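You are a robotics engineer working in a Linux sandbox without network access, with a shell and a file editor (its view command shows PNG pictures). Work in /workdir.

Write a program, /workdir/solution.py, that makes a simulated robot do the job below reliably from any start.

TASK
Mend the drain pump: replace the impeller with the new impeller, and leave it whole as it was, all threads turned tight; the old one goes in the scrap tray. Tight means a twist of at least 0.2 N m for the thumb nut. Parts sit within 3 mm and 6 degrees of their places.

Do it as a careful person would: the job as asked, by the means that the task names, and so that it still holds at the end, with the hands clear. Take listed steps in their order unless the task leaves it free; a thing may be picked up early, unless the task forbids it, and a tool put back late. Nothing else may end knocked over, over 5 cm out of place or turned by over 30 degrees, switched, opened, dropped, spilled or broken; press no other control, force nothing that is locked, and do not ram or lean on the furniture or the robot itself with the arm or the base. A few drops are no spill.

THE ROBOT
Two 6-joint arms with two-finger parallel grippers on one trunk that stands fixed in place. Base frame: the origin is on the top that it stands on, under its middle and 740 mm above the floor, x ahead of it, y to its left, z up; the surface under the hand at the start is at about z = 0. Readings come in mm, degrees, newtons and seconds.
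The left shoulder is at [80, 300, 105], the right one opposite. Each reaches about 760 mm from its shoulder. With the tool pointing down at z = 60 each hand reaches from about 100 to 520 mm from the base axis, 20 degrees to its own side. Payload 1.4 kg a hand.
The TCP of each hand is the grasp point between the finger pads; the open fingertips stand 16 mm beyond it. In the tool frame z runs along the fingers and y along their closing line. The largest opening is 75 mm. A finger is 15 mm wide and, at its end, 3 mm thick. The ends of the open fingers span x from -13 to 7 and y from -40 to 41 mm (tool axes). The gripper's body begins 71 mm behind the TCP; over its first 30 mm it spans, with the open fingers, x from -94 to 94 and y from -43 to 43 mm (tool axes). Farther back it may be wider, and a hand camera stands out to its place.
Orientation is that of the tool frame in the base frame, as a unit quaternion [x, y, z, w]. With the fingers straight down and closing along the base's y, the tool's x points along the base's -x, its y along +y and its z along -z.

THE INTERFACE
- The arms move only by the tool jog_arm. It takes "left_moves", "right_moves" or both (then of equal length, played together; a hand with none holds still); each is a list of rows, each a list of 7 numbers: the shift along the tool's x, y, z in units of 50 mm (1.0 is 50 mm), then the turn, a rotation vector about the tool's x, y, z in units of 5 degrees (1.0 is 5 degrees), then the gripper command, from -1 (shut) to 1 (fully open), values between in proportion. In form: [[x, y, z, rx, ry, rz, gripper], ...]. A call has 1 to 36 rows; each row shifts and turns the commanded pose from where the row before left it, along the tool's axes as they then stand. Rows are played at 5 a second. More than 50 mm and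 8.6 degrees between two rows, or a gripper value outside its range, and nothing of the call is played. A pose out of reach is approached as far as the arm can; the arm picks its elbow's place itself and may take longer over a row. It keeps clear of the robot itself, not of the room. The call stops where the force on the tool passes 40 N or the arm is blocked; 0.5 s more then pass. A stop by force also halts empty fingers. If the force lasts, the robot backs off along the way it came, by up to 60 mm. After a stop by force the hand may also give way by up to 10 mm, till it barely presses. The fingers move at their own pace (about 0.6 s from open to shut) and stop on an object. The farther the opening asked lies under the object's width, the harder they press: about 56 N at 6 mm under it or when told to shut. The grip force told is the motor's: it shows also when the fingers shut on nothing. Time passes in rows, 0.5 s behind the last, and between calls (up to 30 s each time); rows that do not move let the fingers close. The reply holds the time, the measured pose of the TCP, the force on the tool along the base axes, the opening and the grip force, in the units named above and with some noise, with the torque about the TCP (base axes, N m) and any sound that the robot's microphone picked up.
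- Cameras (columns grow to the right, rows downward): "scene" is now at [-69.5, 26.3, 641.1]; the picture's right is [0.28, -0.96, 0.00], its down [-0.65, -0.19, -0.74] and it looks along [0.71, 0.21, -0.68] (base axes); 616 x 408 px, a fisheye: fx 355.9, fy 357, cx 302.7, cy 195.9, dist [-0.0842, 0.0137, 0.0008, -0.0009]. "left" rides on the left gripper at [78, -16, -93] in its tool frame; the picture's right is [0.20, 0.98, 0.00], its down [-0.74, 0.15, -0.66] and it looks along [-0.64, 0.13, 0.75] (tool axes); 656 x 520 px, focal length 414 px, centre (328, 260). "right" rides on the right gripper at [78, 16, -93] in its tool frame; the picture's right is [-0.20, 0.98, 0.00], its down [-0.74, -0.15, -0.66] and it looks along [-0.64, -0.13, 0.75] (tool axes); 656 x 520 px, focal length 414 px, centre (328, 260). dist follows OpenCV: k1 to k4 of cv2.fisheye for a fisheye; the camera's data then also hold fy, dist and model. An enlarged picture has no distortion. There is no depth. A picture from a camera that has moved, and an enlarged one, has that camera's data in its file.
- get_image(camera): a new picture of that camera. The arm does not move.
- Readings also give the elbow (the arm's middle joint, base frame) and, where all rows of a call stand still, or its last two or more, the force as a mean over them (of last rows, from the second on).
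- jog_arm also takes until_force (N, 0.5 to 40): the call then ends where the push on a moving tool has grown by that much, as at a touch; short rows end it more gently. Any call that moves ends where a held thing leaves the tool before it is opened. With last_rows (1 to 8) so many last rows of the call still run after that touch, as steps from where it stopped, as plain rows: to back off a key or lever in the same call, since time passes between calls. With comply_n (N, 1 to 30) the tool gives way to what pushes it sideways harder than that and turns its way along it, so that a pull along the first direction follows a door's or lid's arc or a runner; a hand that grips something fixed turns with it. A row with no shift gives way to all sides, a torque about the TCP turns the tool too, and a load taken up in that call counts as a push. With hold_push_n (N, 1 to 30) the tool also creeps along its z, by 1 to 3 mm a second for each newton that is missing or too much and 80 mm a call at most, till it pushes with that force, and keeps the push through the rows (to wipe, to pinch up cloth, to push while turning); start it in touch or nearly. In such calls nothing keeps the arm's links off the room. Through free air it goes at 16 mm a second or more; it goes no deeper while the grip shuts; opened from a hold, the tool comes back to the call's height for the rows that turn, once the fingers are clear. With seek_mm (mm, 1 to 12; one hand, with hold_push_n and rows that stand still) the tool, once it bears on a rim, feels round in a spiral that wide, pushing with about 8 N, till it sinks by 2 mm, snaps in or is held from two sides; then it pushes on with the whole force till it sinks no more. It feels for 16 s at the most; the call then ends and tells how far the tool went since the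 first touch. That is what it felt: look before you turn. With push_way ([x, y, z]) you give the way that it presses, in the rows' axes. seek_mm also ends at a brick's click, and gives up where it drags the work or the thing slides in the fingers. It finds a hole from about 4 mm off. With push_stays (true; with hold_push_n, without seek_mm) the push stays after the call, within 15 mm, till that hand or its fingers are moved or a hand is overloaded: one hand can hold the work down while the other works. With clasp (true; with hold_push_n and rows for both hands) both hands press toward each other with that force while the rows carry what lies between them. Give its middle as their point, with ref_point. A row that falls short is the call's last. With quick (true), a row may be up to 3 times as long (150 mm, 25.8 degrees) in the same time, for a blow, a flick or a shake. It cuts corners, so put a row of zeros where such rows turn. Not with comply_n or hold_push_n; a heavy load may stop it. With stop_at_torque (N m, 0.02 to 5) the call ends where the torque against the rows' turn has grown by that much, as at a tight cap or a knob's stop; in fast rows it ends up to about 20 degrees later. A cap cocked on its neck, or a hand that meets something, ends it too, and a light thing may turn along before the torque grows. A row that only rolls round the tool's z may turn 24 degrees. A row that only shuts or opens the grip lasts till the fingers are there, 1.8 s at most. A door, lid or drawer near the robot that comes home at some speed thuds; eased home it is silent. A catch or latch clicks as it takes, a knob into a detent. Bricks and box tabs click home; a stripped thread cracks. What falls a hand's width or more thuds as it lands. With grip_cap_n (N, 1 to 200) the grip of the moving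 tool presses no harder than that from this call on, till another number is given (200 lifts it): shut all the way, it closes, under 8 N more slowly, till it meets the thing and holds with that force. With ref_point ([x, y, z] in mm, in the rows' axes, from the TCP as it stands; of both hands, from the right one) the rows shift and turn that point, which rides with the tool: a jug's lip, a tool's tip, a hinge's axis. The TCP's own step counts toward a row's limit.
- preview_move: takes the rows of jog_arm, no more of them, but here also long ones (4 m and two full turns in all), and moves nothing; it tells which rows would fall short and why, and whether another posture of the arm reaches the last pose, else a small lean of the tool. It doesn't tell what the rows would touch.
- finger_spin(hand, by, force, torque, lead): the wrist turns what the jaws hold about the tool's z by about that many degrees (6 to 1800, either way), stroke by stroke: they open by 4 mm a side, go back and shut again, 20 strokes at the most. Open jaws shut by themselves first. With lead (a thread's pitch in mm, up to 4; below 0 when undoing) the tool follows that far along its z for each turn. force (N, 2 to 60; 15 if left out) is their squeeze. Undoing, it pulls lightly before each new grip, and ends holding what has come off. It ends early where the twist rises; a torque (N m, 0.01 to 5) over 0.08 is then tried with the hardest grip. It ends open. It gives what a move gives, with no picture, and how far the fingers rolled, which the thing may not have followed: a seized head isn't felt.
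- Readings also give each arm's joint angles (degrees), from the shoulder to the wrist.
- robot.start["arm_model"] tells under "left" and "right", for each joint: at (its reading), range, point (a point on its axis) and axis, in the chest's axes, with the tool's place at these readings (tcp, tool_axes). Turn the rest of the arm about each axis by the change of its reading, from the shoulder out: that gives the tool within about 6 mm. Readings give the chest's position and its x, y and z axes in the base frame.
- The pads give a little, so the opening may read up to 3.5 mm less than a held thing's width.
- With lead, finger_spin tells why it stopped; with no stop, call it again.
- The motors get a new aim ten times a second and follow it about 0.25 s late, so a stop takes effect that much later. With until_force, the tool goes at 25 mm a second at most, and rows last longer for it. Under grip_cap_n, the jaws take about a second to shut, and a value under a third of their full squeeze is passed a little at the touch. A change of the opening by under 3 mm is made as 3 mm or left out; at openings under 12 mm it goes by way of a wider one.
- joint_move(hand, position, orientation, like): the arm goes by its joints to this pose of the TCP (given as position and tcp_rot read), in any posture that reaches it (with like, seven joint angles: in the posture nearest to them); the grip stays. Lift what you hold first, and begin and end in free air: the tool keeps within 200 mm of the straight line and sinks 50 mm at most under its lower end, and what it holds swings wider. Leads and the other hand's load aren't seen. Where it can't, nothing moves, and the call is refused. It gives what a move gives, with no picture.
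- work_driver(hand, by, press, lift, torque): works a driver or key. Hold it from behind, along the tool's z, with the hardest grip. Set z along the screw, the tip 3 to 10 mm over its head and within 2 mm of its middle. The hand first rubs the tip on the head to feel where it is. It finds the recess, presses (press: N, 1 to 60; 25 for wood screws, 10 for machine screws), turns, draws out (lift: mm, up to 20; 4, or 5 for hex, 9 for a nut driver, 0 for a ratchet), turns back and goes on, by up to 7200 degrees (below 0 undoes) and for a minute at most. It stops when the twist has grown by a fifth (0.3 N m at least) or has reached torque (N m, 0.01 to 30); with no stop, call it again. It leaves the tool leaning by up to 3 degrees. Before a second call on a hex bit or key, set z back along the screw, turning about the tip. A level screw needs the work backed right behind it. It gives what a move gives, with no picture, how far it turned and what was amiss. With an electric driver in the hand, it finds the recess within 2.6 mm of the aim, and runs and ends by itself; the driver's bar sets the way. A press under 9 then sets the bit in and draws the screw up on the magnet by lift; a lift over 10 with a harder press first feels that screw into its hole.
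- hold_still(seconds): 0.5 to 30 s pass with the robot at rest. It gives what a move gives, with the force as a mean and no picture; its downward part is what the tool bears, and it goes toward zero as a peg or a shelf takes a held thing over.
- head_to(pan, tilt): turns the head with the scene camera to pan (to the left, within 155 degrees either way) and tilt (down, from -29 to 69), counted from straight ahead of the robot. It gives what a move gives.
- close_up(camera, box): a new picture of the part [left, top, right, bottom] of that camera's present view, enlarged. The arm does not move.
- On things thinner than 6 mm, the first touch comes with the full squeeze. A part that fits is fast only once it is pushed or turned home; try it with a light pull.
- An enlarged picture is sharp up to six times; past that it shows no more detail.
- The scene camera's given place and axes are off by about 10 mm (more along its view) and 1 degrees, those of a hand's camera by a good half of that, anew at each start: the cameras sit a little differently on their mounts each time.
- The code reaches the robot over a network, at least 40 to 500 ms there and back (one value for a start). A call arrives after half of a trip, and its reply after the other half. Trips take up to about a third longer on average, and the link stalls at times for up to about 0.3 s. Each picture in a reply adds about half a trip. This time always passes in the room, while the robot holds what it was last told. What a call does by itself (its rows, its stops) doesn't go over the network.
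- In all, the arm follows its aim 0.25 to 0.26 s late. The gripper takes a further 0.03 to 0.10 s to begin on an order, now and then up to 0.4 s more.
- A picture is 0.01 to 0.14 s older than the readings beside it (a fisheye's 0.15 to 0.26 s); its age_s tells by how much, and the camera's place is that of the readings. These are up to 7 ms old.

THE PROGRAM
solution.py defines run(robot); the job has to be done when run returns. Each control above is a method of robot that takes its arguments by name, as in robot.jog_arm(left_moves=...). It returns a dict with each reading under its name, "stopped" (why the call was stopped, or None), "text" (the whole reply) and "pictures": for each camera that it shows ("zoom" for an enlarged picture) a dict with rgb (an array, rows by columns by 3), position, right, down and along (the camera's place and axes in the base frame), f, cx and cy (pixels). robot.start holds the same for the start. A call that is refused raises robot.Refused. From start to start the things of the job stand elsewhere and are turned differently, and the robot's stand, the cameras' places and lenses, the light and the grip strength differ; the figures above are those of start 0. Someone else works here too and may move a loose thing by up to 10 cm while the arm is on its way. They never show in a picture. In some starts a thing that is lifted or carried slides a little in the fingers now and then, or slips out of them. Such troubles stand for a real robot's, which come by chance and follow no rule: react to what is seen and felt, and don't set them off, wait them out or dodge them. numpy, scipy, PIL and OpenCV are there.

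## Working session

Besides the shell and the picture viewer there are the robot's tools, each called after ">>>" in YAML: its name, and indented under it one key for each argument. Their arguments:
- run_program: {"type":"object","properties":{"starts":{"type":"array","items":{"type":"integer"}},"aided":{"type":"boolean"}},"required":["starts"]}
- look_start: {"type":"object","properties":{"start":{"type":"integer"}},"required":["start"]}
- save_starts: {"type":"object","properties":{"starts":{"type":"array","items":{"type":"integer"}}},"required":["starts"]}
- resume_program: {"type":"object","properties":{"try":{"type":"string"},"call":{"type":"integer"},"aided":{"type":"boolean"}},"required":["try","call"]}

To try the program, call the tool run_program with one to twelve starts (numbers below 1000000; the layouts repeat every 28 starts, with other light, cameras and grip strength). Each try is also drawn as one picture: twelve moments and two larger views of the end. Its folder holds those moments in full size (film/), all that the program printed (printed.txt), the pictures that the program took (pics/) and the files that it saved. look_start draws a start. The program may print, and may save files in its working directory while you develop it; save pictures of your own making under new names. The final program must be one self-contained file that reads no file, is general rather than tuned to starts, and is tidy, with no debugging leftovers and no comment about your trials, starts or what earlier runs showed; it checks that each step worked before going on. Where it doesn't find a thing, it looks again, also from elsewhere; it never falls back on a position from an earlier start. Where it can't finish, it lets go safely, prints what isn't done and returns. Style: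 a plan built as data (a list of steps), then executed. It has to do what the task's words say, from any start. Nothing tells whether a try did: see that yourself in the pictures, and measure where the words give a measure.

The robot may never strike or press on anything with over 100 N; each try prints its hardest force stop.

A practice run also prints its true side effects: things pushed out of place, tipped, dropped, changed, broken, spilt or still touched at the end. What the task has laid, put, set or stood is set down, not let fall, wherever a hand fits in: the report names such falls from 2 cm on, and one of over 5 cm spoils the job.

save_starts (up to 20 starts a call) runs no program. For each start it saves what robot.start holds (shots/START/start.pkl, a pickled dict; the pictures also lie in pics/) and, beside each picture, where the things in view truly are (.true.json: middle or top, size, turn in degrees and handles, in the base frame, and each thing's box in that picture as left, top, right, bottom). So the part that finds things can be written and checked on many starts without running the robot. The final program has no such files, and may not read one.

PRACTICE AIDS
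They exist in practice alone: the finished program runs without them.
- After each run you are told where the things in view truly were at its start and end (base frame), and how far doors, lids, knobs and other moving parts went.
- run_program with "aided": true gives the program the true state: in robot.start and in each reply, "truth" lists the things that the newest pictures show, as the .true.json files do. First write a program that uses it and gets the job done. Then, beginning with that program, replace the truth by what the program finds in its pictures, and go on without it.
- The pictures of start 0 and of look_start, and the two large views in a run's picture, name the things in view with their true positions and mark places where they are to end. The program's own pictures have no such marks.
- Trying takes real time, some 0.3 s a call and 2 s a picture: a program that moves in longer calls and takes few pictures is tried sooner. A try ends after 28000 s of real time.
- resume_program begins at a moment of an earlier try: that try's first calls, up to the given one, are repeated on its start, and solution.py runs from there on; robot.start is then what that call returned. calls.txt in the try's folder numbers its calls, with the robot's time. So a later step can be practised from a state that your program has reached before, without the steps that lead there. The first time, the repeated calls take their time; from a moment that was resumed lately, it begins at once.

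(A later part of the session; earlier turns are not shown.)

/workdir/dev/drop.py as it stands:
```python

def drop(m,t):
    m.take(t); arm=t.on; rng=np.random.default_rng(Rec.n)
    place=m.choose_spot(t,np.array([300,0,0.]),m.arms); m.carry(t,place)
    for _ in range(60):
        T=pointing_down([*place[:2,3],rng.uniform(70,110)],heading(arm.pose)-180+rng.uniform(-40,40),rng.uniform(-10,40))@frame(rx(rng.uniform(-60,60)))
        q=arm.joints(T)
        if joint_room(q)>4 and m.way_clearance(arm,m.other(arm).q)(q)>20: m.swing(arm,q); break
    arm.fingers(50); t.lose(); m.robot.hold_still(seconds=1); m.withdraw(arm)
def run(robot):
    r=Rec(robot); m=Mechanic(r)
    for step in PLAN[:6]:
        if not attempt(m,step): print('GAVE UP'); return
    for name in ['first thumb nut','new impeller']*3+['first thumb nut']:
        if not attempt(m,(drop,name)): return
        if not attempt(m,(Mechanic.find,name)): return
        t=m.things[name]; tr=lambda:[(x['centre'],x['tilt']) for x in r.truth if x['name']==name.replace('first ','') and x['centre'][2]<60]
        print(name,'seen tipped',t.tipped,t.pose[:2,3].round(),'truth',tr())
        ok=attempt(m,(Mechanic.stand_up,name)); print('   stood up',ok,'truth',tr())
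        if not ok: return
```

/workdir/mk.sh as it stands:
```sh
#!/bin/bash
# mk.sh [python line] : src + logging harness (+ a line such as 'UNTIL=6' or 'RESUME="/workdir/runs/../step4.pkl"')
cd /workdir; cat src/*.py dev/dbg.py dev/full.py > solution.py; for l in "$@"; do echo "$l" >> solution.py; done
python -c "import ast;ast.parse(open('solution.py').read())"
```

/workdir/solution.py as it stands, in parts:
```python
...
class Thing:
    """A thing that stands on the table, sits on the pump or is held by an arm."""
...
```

```bash
cd /workdir
for s in 0 4 11; do echo "## $s"; awk '/STEP 99 find/{c++} c==1' runs/034_start$s/log.txt | grep -vE "jog_ar|joint_" | cut -c1-150 | awk '/examine/{if($6>0.5)print; next} {print}' | head -40; done
```

```text
## 0
==== STEP 99 find first thumb nut at call 132 t269.8 wall 443
#133 get_image {'camera': 'left'}
  > search_view first thumb nut left  
#134 close_up {'camera': 'left', 'box': [196, 154, 332, 290]}
   fit 134.1 examine score 0.25 n 151 moved [ 3.23 14.64 40.57 -0.31  0.19 -4.85] sd [ 1.14 10.22  1.08  1.26  0.83 10.  ] 0.5s
   fit 134.1 examine score 0.30 n 72 moved [-11.15  -1.98  -2.9   -0.08  -0.14  -0.  ] sd [ 2.64 23.77  2.71  1.47  1.3  10.  ] 0.4s
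   fit 134.1 examine score 0.32 n 188 moved [  -7.64   14.06   -7.01   -0.14    0.06 -177.77] sd [0.21 4.13 0.84 1.48 0.66 2.04] 2.0s
   fit 134.1 examine score 0.33 n 196 moved [-0.86  4.43  0.47  0.06 -0.23 -2.5 ] sd [0.17 3.54 0.67 1.48 0.61 1.91] 1.2s
   fit 134.1 examine score 0.49 n 146 moved [  -3.62  -27.25   48.94   -0.29    0.03 -178.85] sd [0.22 2.61 0.18 1.5  0.39 1.1 ] 2.6s
   fit 134.1 examine score 0.49 n 60 moved [  6.37   1.33  -7.05   0.05   0.   179.95] sd [ 0.65 20.47  2.32  1.5   1.03  3.82] 0.9s
   fit 134.1 examine score 0.27 n 229 moved [-18.56  17.43  -5.94  -0.43   0.25 129.84] sd [4.53 3.66 1.2  0.81 1.04 9.96] 3.0s
   fit 134.1 examine score 0.26 n 229 moved [ 17.26 -12.9   -4.93   0.09   0.54  -0.27] sd [4.15 3.32 1.05 0.81 1.07 9.97] 1.1s
#135 close_up {'camera': 'left', 'box': [200, 163, 329, 291]}
   fit 135.1 examine score 0.35 n 213 moved [-1.51  3.49 -0.28  0.58 -0.52  0.05] sd [ 0.17  4.35  0.82  0.62  0.68 10.  ] 0.5s
   fit 135.1 examine score 0.33 n 210 moved [-0.04  1.84 -0.36  0.63 -0.52  0.01] sd [0.17 4.31 0.82 0.62 0.7  9.99] 0.8s
   fit 135.1 examine score 0.33 n 225 moved [ -10.17    9.16  -11.37   -1.2    -0.08 -169.03] sd [0.69 3.58 0.72 1.48 0.68 2.07] 1.9s
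   fit 135.1 examine score 0.30 n 241 moved [ -1.95 -13.5   -3.05  -0.04  -0.3    2.07] sd [0.69 3.14 0.64 1.48 0.77 2.09] 0.7s
   fit 135.1 examine score 0.48 n 154 moved [  -5.45  -52.23   49.     -0.31    0.07 -178.47] sd [0.21 2.61 0.18 1.5  0.37 1.04] 2.8s
   fit 135.1 examine score 0.48 n 65 moved [   6.44    4.73   -6.62    0.04   -0.01 -179.74] sd [ 0.59 19.97  2.26  1.5   0.99  3.48] 0.9s
   fit 135.1 examine score 0.26 n 234 moved [-21.03   4.83  -8.56   0.06  -0.55 -79.87] sd [5.42 0.82 1.07 0.82 1.06 9.98] 3.1s
   fit 135.1 examine score 0.24 n 242 moved [-25.66   2.69  -5.93  -0.06  -0.64  89.94] sd [0.87 5.54 1.12 1.   0.89 9.93] 1.9s
#136 close_up {'camera': 'left', 'box': [0, 0, 435, 435]}
   fit 136.1 examine score 0.07 n 272 moved [-17.88  -1.02  46.43   0.07  -0.19  -4.99] sd [ 0.93  2.21  0.6   1.03  0.93 10.  ] 0.3s
   fit 136.1 examine score 0.09 n 118 moved [-10.31   0.83  18.2   -0.01   0.03   0.01] sd [ 5.34 14.03  3.49  1.42  1.4  10.  ] 0.5s
   fit 136.1 examine score 0.16 n 229 moved [-16.74  -4.87  48.92   0.5    0.69 158.99] sd [0.9  1.48 0.33 1.48 1.18 2.36] 1.7s
   fit 136.1 examine score 0.24 n 57 moved [10.61  1.53 21.81 -0.11  0.19  4.35] sd [12.23 19.89  5.49  1.49  1.44  7.54] 0.7s
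   fit 136.1 examine score 0.27 n 153 moved [  5.4   -1.46  40.8    0.36   0.03 179.56] sd [0.49 1.08 0.38 1.5  0.94 1.22] 1.5s
   fit 136.1 examine score 0.44 n 31 moved [-3.5   1.23  1.69 -0.   -0.   90.76] sd [21.35  0.47  8.91  1.5   1.5   3.72] 0.5s
   fit 136.1 examine score 0.06 n 304 moved [-23.79  -2.75  45.78   0.03   0.02  40.  ] sd [ 1.37  3.24  0.9   1.27  1.37 10.  ] 1.3s
   fit 136.1 examine score 0.13 n 105 moved [  -3.02   19.88   13.12   -0.12   -0.16 -179.99] sd [ 4.38  9.99  2.98  1.47  1.43 10.  ] 0.5s
#137 close_up {'camera': 'left', 'box': [84, 233, 189, 338]}
   fit 137.1 examine score 0.26 n 181 moved [14.28 14.44 18.09 -0.28  0.19 -4.41] sd [0.58 7.96 0.85 0.72 0.69 9.63] 0.5s
   fit 137.1 examine score 0.23 n 133 moved [ 4.59 -2.98  6.09 -0.09 -0.29  0.02] sd [ 0.79 13.18  1.29  0.84  0.82 10.  ] 0.7s
   fit 137.1 examine score 0.26 n 252 moved [21.57 20.8  29.12  0.27 -0.24 89.73] sd [3.1  0.34 0.34 1.48 1.08 1.91] 2.2s
   fit 137.1 examine score 0.25 n 160 moved [ 1.42  6.57  3.7   0.04  0.06 -1.79] sd [13.38  0.42  1.34  1.48  1.36  2.9 ] 0.9s
   fit 137.1 examine score 0.50 n 130 moved [  3.72  11.17  22.36   0.61   0.01 179.4 ] sd [0.2  5.48 0.55 1.5  0.41 1.06] 1.4s
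   fit 137.1 examine score 0.63 n 98 moved [ 4.99 -1.19 -7.99  0.    0.27  1.56] sd [0.36 7.61 0.96 1.5  0.61 1.55] 0.5s
   fit 137.1 examine score 0.27 n 189 moved [  20.13   -1.41   27.36   -0.69    0.54 -149.82] sd [4.36 7.2  0.85 0.79 0.66 9.99] 1.8s
   fit 137.1 examine score 0.41 n 93 moved [ 3.34 -3.01 13.66 -0.52 -0.05 89.99] sd [11.78  7.17  1.29  0.8   1.01 10.  ] 0.8s
  < search_view 0.6320327860481345
## 4
==== STEP 99 find first thumb nut at call 129 t226.1 wall 370
#130 get_image {'camera': 'right'}
  > search_view first thumb nut right  
#131 close_up {'camera': 'right', 'box': [0, 0, 177, 177]}
   fit 131.1 examine score 0.27 n 53 moved [ -6.4  -11.49  21.23   0.46   0.31  -4.93] sd [ 0.57  6.33  1.88  1.38  1.03 10.  ] 0.3s
   fit 131.1 examine score 0.31 n 36 moved [ 1.61 -2.36  0.71 -0.02 -0.12 -0.  ] sd [ 1.54 18.29  5.95  1.46  1.4  10.  ] 0.5s
   fit 131.1 examine score 0.19 n 56 moved [ -10.56    2.35    9.9    -0.02   -0.06 -110.93] sd [6.22 2.23 1.75 1.49 1.41 4.35] 0.9s
   fit 131.1 examine score 0.51 n 29 moved [  -0.43   -2.54    3.81   -0.01    0.04 -178.85] sd [18.9   7.37  6.7   1.48  1.42  3.61] 0.6s
   fit 131.1 examine score 0.28 n 34 moved [-0.31  2.84 -1.22 -0.    0.    2.  ] sd [0.28 6.95 2.76 1.5  1.41 2.88] 0.9s
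   fit 131.1 examine score 0.30 n 76 moved [-0.3  -8.04 -1.7   0.01  0.27 -0.67] sd [0.33 5.49 1.88 1.5  0.75 2.59] 0.6s
   fit 131.1 examine score 0.24 n 93 moved [ -6.22 -14.9   24.35   0.16   0.04 -59.99] sd [ 4.42  2.36  1.31  1.3   1.44 10.  ] 1.3s
   fit 131.1 examine score 0.28 n 68 moved [12.77 -6.39  7.02  0.1   0.2   0.06] sd [ 4.12  2.27  1.34  1.46  1.25 10.  ] 0.6s
#132 close_up {'camera': 'right', 'box': [573, 243, 656, 325]}
   fit 132.1 examine score 0.34 n 205 moved [ -5.41 -12.2  -23.88  -0.87  -0.22  -5.01] sd [ 1.13 10.27  1.76  0.57  0.64 10.  ] 0.6s
   fit 132.1 examine score 0.29 n 210 moved [-3.05 23.65 -5.8  -2.21  0.55  1.85] sd [0.57 9.39 1.36 0.66 0.68 9.51] 0.7s
   fit 132.1 examine score 0.28 n 258 moved [28.93 11.49 34.35  0.02  0.27 82.95] sd [4.56 0.44 0.46 1.48 0.97 1.82] 2.2s
   fit 132.1 examine score 0.34 n 128 moved [   2.82    3.13    9.72    0.03    0.16 -175.39] sd [8.58 0.35 0.8  1.48 1.25 3.03] 0.8s
   fit 132.1 examine score 0.58 n 95 moved [-20.26 -25.48  31.64   0.02   0.57   1.37] sd [0.15 7.69 0.84 1.5  0.27 0.72] 1.5s
   fit 132.1 examine score 0.48 n 80 moved [  -3.39   -7.      8.5    -0.1     0.01 -178.64] sd [ 0.41 10.52  1.17  1.5   0.81  1.54] 0.5s
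   fit 132.1 examine score 0.23 n 189 moved [21.33 -2.03 43.99  0.66  0.21 69.85] sd [11.07  3.39  1.06  0.8   1.1   9.99] 1.4s
   fit 132.1 examine score 0.33 n 77 moved [   4.06   -7.86   11.99   -0.1     0.18 -180.  ] sd [21.48  6.59  1.99  1.21  1.08 10.  ] 0.4s
#133 close_up {'camera': 'right', 'box': [319, 203, 389, 273]}
   fit 133.1 examine score 0.10 n 187 moved [  7.24  -1.46 -13.59  -0.19  -0.35  -4.86] sd [ 2.   23.72  3.3   1.23  1.24  9.99] 0.3s
   fit 133.1 examine score 0.09 n 213 moved [ 7.91  2.26 -1.72 -0.16 -0.18  0.04] sd [ 2.07 23.6   3.32  1.41  0.98  9.96] 0.6s
   fit 133.1 examine score 0.30 n 233 moved [ -15.91  -14.4     2.51   -0.04    0.05 -168.64] sd [1.12 6.23 0.84 1.48 0.83 2.37] 1.9s
   fit 133.1 examine score 0.30 n 235 moved [ 2.95 16.33  2.41 -0.02 -0.09  0.51] sd [1.18 6.25 0.85 1.48 0.86 2.52] 0.8s
   fit 133.1 examine score 0.29 n 150 moved [ 2.59  2.5   0.33 -0.    1.4  -4.18] sd [ 1.04 14.57  2.12  1.5   0.78  1.01] 1.5s
   fit 133.1 examine score 0.32 n 101 moved [   0.36   -3.53    0.52   -1.72    0.   -179.6 ] sd [ 0.96 15.37  2.22  1.5   0.88  1.08] 0.8s
   fit 133.1 examine score 0.26 n 181 moved [-19.32   7.97   0.43  -0.93   0.25  80.19] sd [14.31  2.7   1.74  0.81  1.07  9.99] 1.3s
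   fit 133.1 examine score 0.27 n 182 moved [ 4.55  1.14 -0.63 -0.33  0.61  0.07] sd [13.86  2.61  1.72  0.85  1.06  9.99] 0.7s
  < search_view 0.6
#135 get_image {'camera': 'right'}
  > search_view first thumb nut right  
#136 close_up {'camera': 'right', 'box': [471, 406, 535, 471]}
   fit 136.1 examine score 0.26 n 229 moved [31.06 -0.63 20.08  0.47 -0.23 -5.18] sd [0.45 7.39 1.79 0.74 0.71 9.96] 0.4s
   fit 136.1 examine score 0.28 n 206 moved [-6.27  6.56  2.3   0.82  0.18  0.14] sd [0.61 9.75 2.34 0.7  0.79 9.99] 0.5s
   fit 136.1 examine score 0.30 n 251 moved [-10.3   34.34  -2.42   0.18  -0.79  43.42] sd [4.66 5.22 1.81 1.48 0.79 1.95] 1.4s
   fit 136.1 examine score 0.34 n 247 moved [15.25 17.22 -6.04 -0.11 -0.27  4.06] sd [4.7  4.56 1.66 1.48 0.72 1.87] 0.7s
   fit 136.1 examine score 0.35 n 129 moved [-17.77  12.22  30.62   4.67   0.09 179.47] sd [ 0.47 16.44  3.67  1.5   0.7   1.26] 1.4s
   fit 136.1 examine score 0.33 n 78 moved [ 0.15  1.05 -6.31  0.03 -0.67 -2.17] sd [ 1.72 23.12  5.31  1.5   1.35  2.18] 0.6s
## 11
==== STEP 99 find first thumb nut at call 146 t267.2 wall 420
#147 get_image {'camera': 'left'}
  > search_view first thumb nut left  
#148 close_up {'camera': 'left', 'box': [234, 225, 312, 303]}
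   fit 148.1 examine score 0.43 n 188 moved [-15.25 -21.26   2.68   0.24   0.51  -5.12] sd [ 0.51  4.48  0.53  0.57  0.58 10.  ] 0.4s
   fit 148.1 examine score 0.44 n 182 moved [  2.35 -20.52   2.43  -0.6    0.22   0.09] sd [ 0.52  4.54  0.48  0.52  0.63 10.  ] 0.5s
   fit 148.1 examine score 0.27 n 192 moved [  9.24  -9.71  -0.78   0.15  -0.11 -87.45] sd [4.33 0.42 0.54 1.48 1.18 2.36] 1.6s
   fit 148.1 examine score 0.27 n 186 moved [-28.33   2.14  -3.09   0.02  -0.06  -0.99] sd [5.02 0.4  0.59 1.48 1.3  2.64] 1.0s
   fit 148.1 examine score 0.58 n 139 moved [-37.56 -34.3    7.96   0.03   0.08   3.52] sd [0.19 5.99 0.74 1.5  0.43 1.16] 1.5s
   fit 148.1 examine score 0.64 n 122 moved [ -5.4  -59.03   7.31  -0.22  -0.08 178.84] sd [0.21 7.28 0.9  1.5  0.55 1.5 ] 0.6s
   fit 148.1 examine score 0.46 n 171 moved [-15.15 -41.25  10.32  -0.49   0.66  29.24] sd [2.7  4.79 0.56 0.59 0.57 9.98] 2.0s
   fit 148.1 examine score 0.40 n 182 moved [-18.49 -34.83   5.13   1.27  -0.59  -0.1 ] sd [ 2.4   4.53  0.7   0.67  0.59 10.  ] 0.8s
#149 close_up {'camera': 'left', 'box': [92, 249, 171, 327]}
   fit 149.1 examine score 0.33 n 194 moved [  1.53 -12.05   0.96  -0.04  -0.3    0.06] sd [ 0.3  15.71  1.75  0.86  0.63  9.95] 0.6s
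   fit 149.1 examine score 0.44 n 184 moved [  5.05 -32.21   3.81  -1.35   0.02  -5.24] sd [0.37 8.58 0.76 0.56 0.53 9.21] 0.5s
   fit 149.1 examine score 0.22 n 258 moved [37.95  8.11  0.82  0.19 -0.01 86.26] sd [7.61 0.33 0.98 1.48 1.04 1.92] 1.4s
   fit 149.1 examine score 0.22 n 188 moved [  3.17  -0.16   1.3   -0.02   0.03 179.17] sd [8.39 0.34 0.98 1.48 1.42 2.35] 1.0s
   fit 149.1 examine score 0.57 n 129 moved [ 46.07  10.94  29.72   0.46   0.01 176.25] sd [0.16 5.74 0.74 1.5  0.28 0.83] 2.1s
   fit 149.1 examine score 0.52 n 82 moved [  2.72 -17.35  -9.95   0.01  -0.22   0.49] sd [ 0.36 13.68  1.41  1.5   0.64  1.72] 0.5s
   fit 149.1 examine score 0.42 n 192 moved [  6.37 -20.85   7.53  -0.05   0.52 139.99] sd [ 2.44  2.98  0.41  0.57  0.52 10.  ] 1.4s
   fit 149.1 examine score 0.38 n 189 moved [-24.36  28.85   4.76  -0.57   0.1   90.01] sd [ 3.41  2.79  0.55  0.59  0.61 10.  ] 1.0s
#150 close_up {'camera': 'left', 'box': [0, 270, 74, 345]}
   fit 150.1 examine score 0.38 n 194 moved [-1.72 -7.57  1.29 -0.13  0.02 -5.02] sd [0.33 3.35 0.36 0.56 0.56 9.96] 0.8s
   fit 150.1 examine score 0.39 n 188 moved [  1.2  -13.45   1.67  -0.07   0.12  -0.7 ] sd [0.62 6.83 0.74 0.68 0.58 5.65] 0.9s
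   fit 150.1 examine score 0.30 n 203 moved [ 10.27  -9.02 -27.44   0.01   0.2   18.7 ] sd [2.18 6.59 1.01 1.48 0.56 1.8 ] 2.9s
   fit 150.1 examine score 0.30 n 228 moved [ -0.31 -12.65   2.15   0.57  -0.22  80.13] sd [3.07 0.59 0.51 1.48 0.77 2.13] 1.5s
   fit 150.1 examine score 0.24 n 184 moved [   0.89   14.36  -23.86    0.55    0.26 -125.6 ] sd [3.95 2.77 0.69 1.5  0.97 2.57] 2.0s
   fit 150.1 examine score 0.23 n 246 moved [-1.87 -1.69  4.1   1.09 -1.08 89.87] sd [1.74 2.35 0.3  1.5  0.7  1.15] 0.8s
   fit 150.1 examine score 0.32 n 176 moved [ -6.38  19.63 -17.62  -1.74   1.68 160.43] sd [3.22 8.39 0.96 0.76 0.61 9.97] 1.4s
   fit 150.1 examine score 0.32 n 233 moved [-12.92  20.56   2.65   0.85  -1.85  89.84] sd [4.58 1.68 0.49 0.4  0.59 9.97] 0.8s
#151 close_up {'camera': 'left', 'box': [0, 238, 101, 339]}
   fit 151.1 examine score 0.39 n 148 moved [-3.01 16.52 17.8  -1.86 -0.12 -5.22] sd [0.61 5.19 0.42 0.83 0.58 9.9 ] 0.6s
   fit 151.1 examine score 0.39 n 137 moved [-4.44 -5.69  3.1  -0.3  -0.53  0.25] sd [ 0.95 10.94  1.16  0.84  0.72  9.95] 1.0s
   fit 151.1 examine score 0.22 n 259 moved [-13.79   6.54  10.33  -0.    -0.12  92.87] sd [4.44 0.37 0.65 1.48 0.81 2.18] 3.0s
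   fit 151.1 examine score 0.28 n 164 moved [   5.12    4.05    2.07   -0.06    0.02 -179.52] sd [5.49 0.39 0.66 1.48 1.04 3.08] 1.2s
   fit 151.1 examine score 0.34 n 160 moved [  3.5   17.02   8.09  -0.14  -0.28 -54.17] sd [3.15 2.36 0.52 1.5  1.1  2.19] 3.0s
   fit 151.1 examine score 0.34 n 160 moved [ 10.42  -3.52  -7.15  -0.49  -0.01 175.67] sd [4.86 2.77 0.73 1.5  0.94 2.13] 0.9s
   fit 151.1 examine score 0.36 n 181 moved [-1.95 23.07  7.28 -0.8  -0.41 50.14] sd [3.94 3.35 0.62 0.71 0.67 9.97] 1.9s
   fit 151.1 examine score 0.38 n 166 moved [ -2.83  -4.36   1.8    1.37  -0.67 179.88] sd [6.05 5.02 0.95 0.69 0.72 9.99] 1.2s
  < search_view 0.6372530692737008
```

```bash
cd /workdir && wc -l src/*.py && ls runs | tail -20 && cat mk.sh
```

```text
  152 src/10_geometry.py
  145 src/20_shapes.py
  235 src/30_vision.py
  187 src/40_arm.py
  175 src/50_things.py
  205 src/60_bench.py
  191 src/70_scout.py
  313 src/75_skills.py
   56 src/80_plan.py
 1659 total
032_start7
032_start8
033_start14
033_start34
033_start35
033_start36
033_start40
033_start41
033_start43
033_start45
033_start5
033_start58
033_start65
033_start72
034_start0
034_start1
034_start11
034_start3
034_start4
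034_start8
#!/bin/bash
# mk.sh [python line] : src + logging harness (+ a line such as 'UNTIL=6' or 'RESUME="/workdir/runs/../step4.pkl"')
cd /workdir; cat src/*.py dev/dbg.py dev/full.py > solution.py; for l in "$@"; do echo "$l" >> solution.py; done
python -c "import ast;ast.parse(open('solution.py').read())"
```

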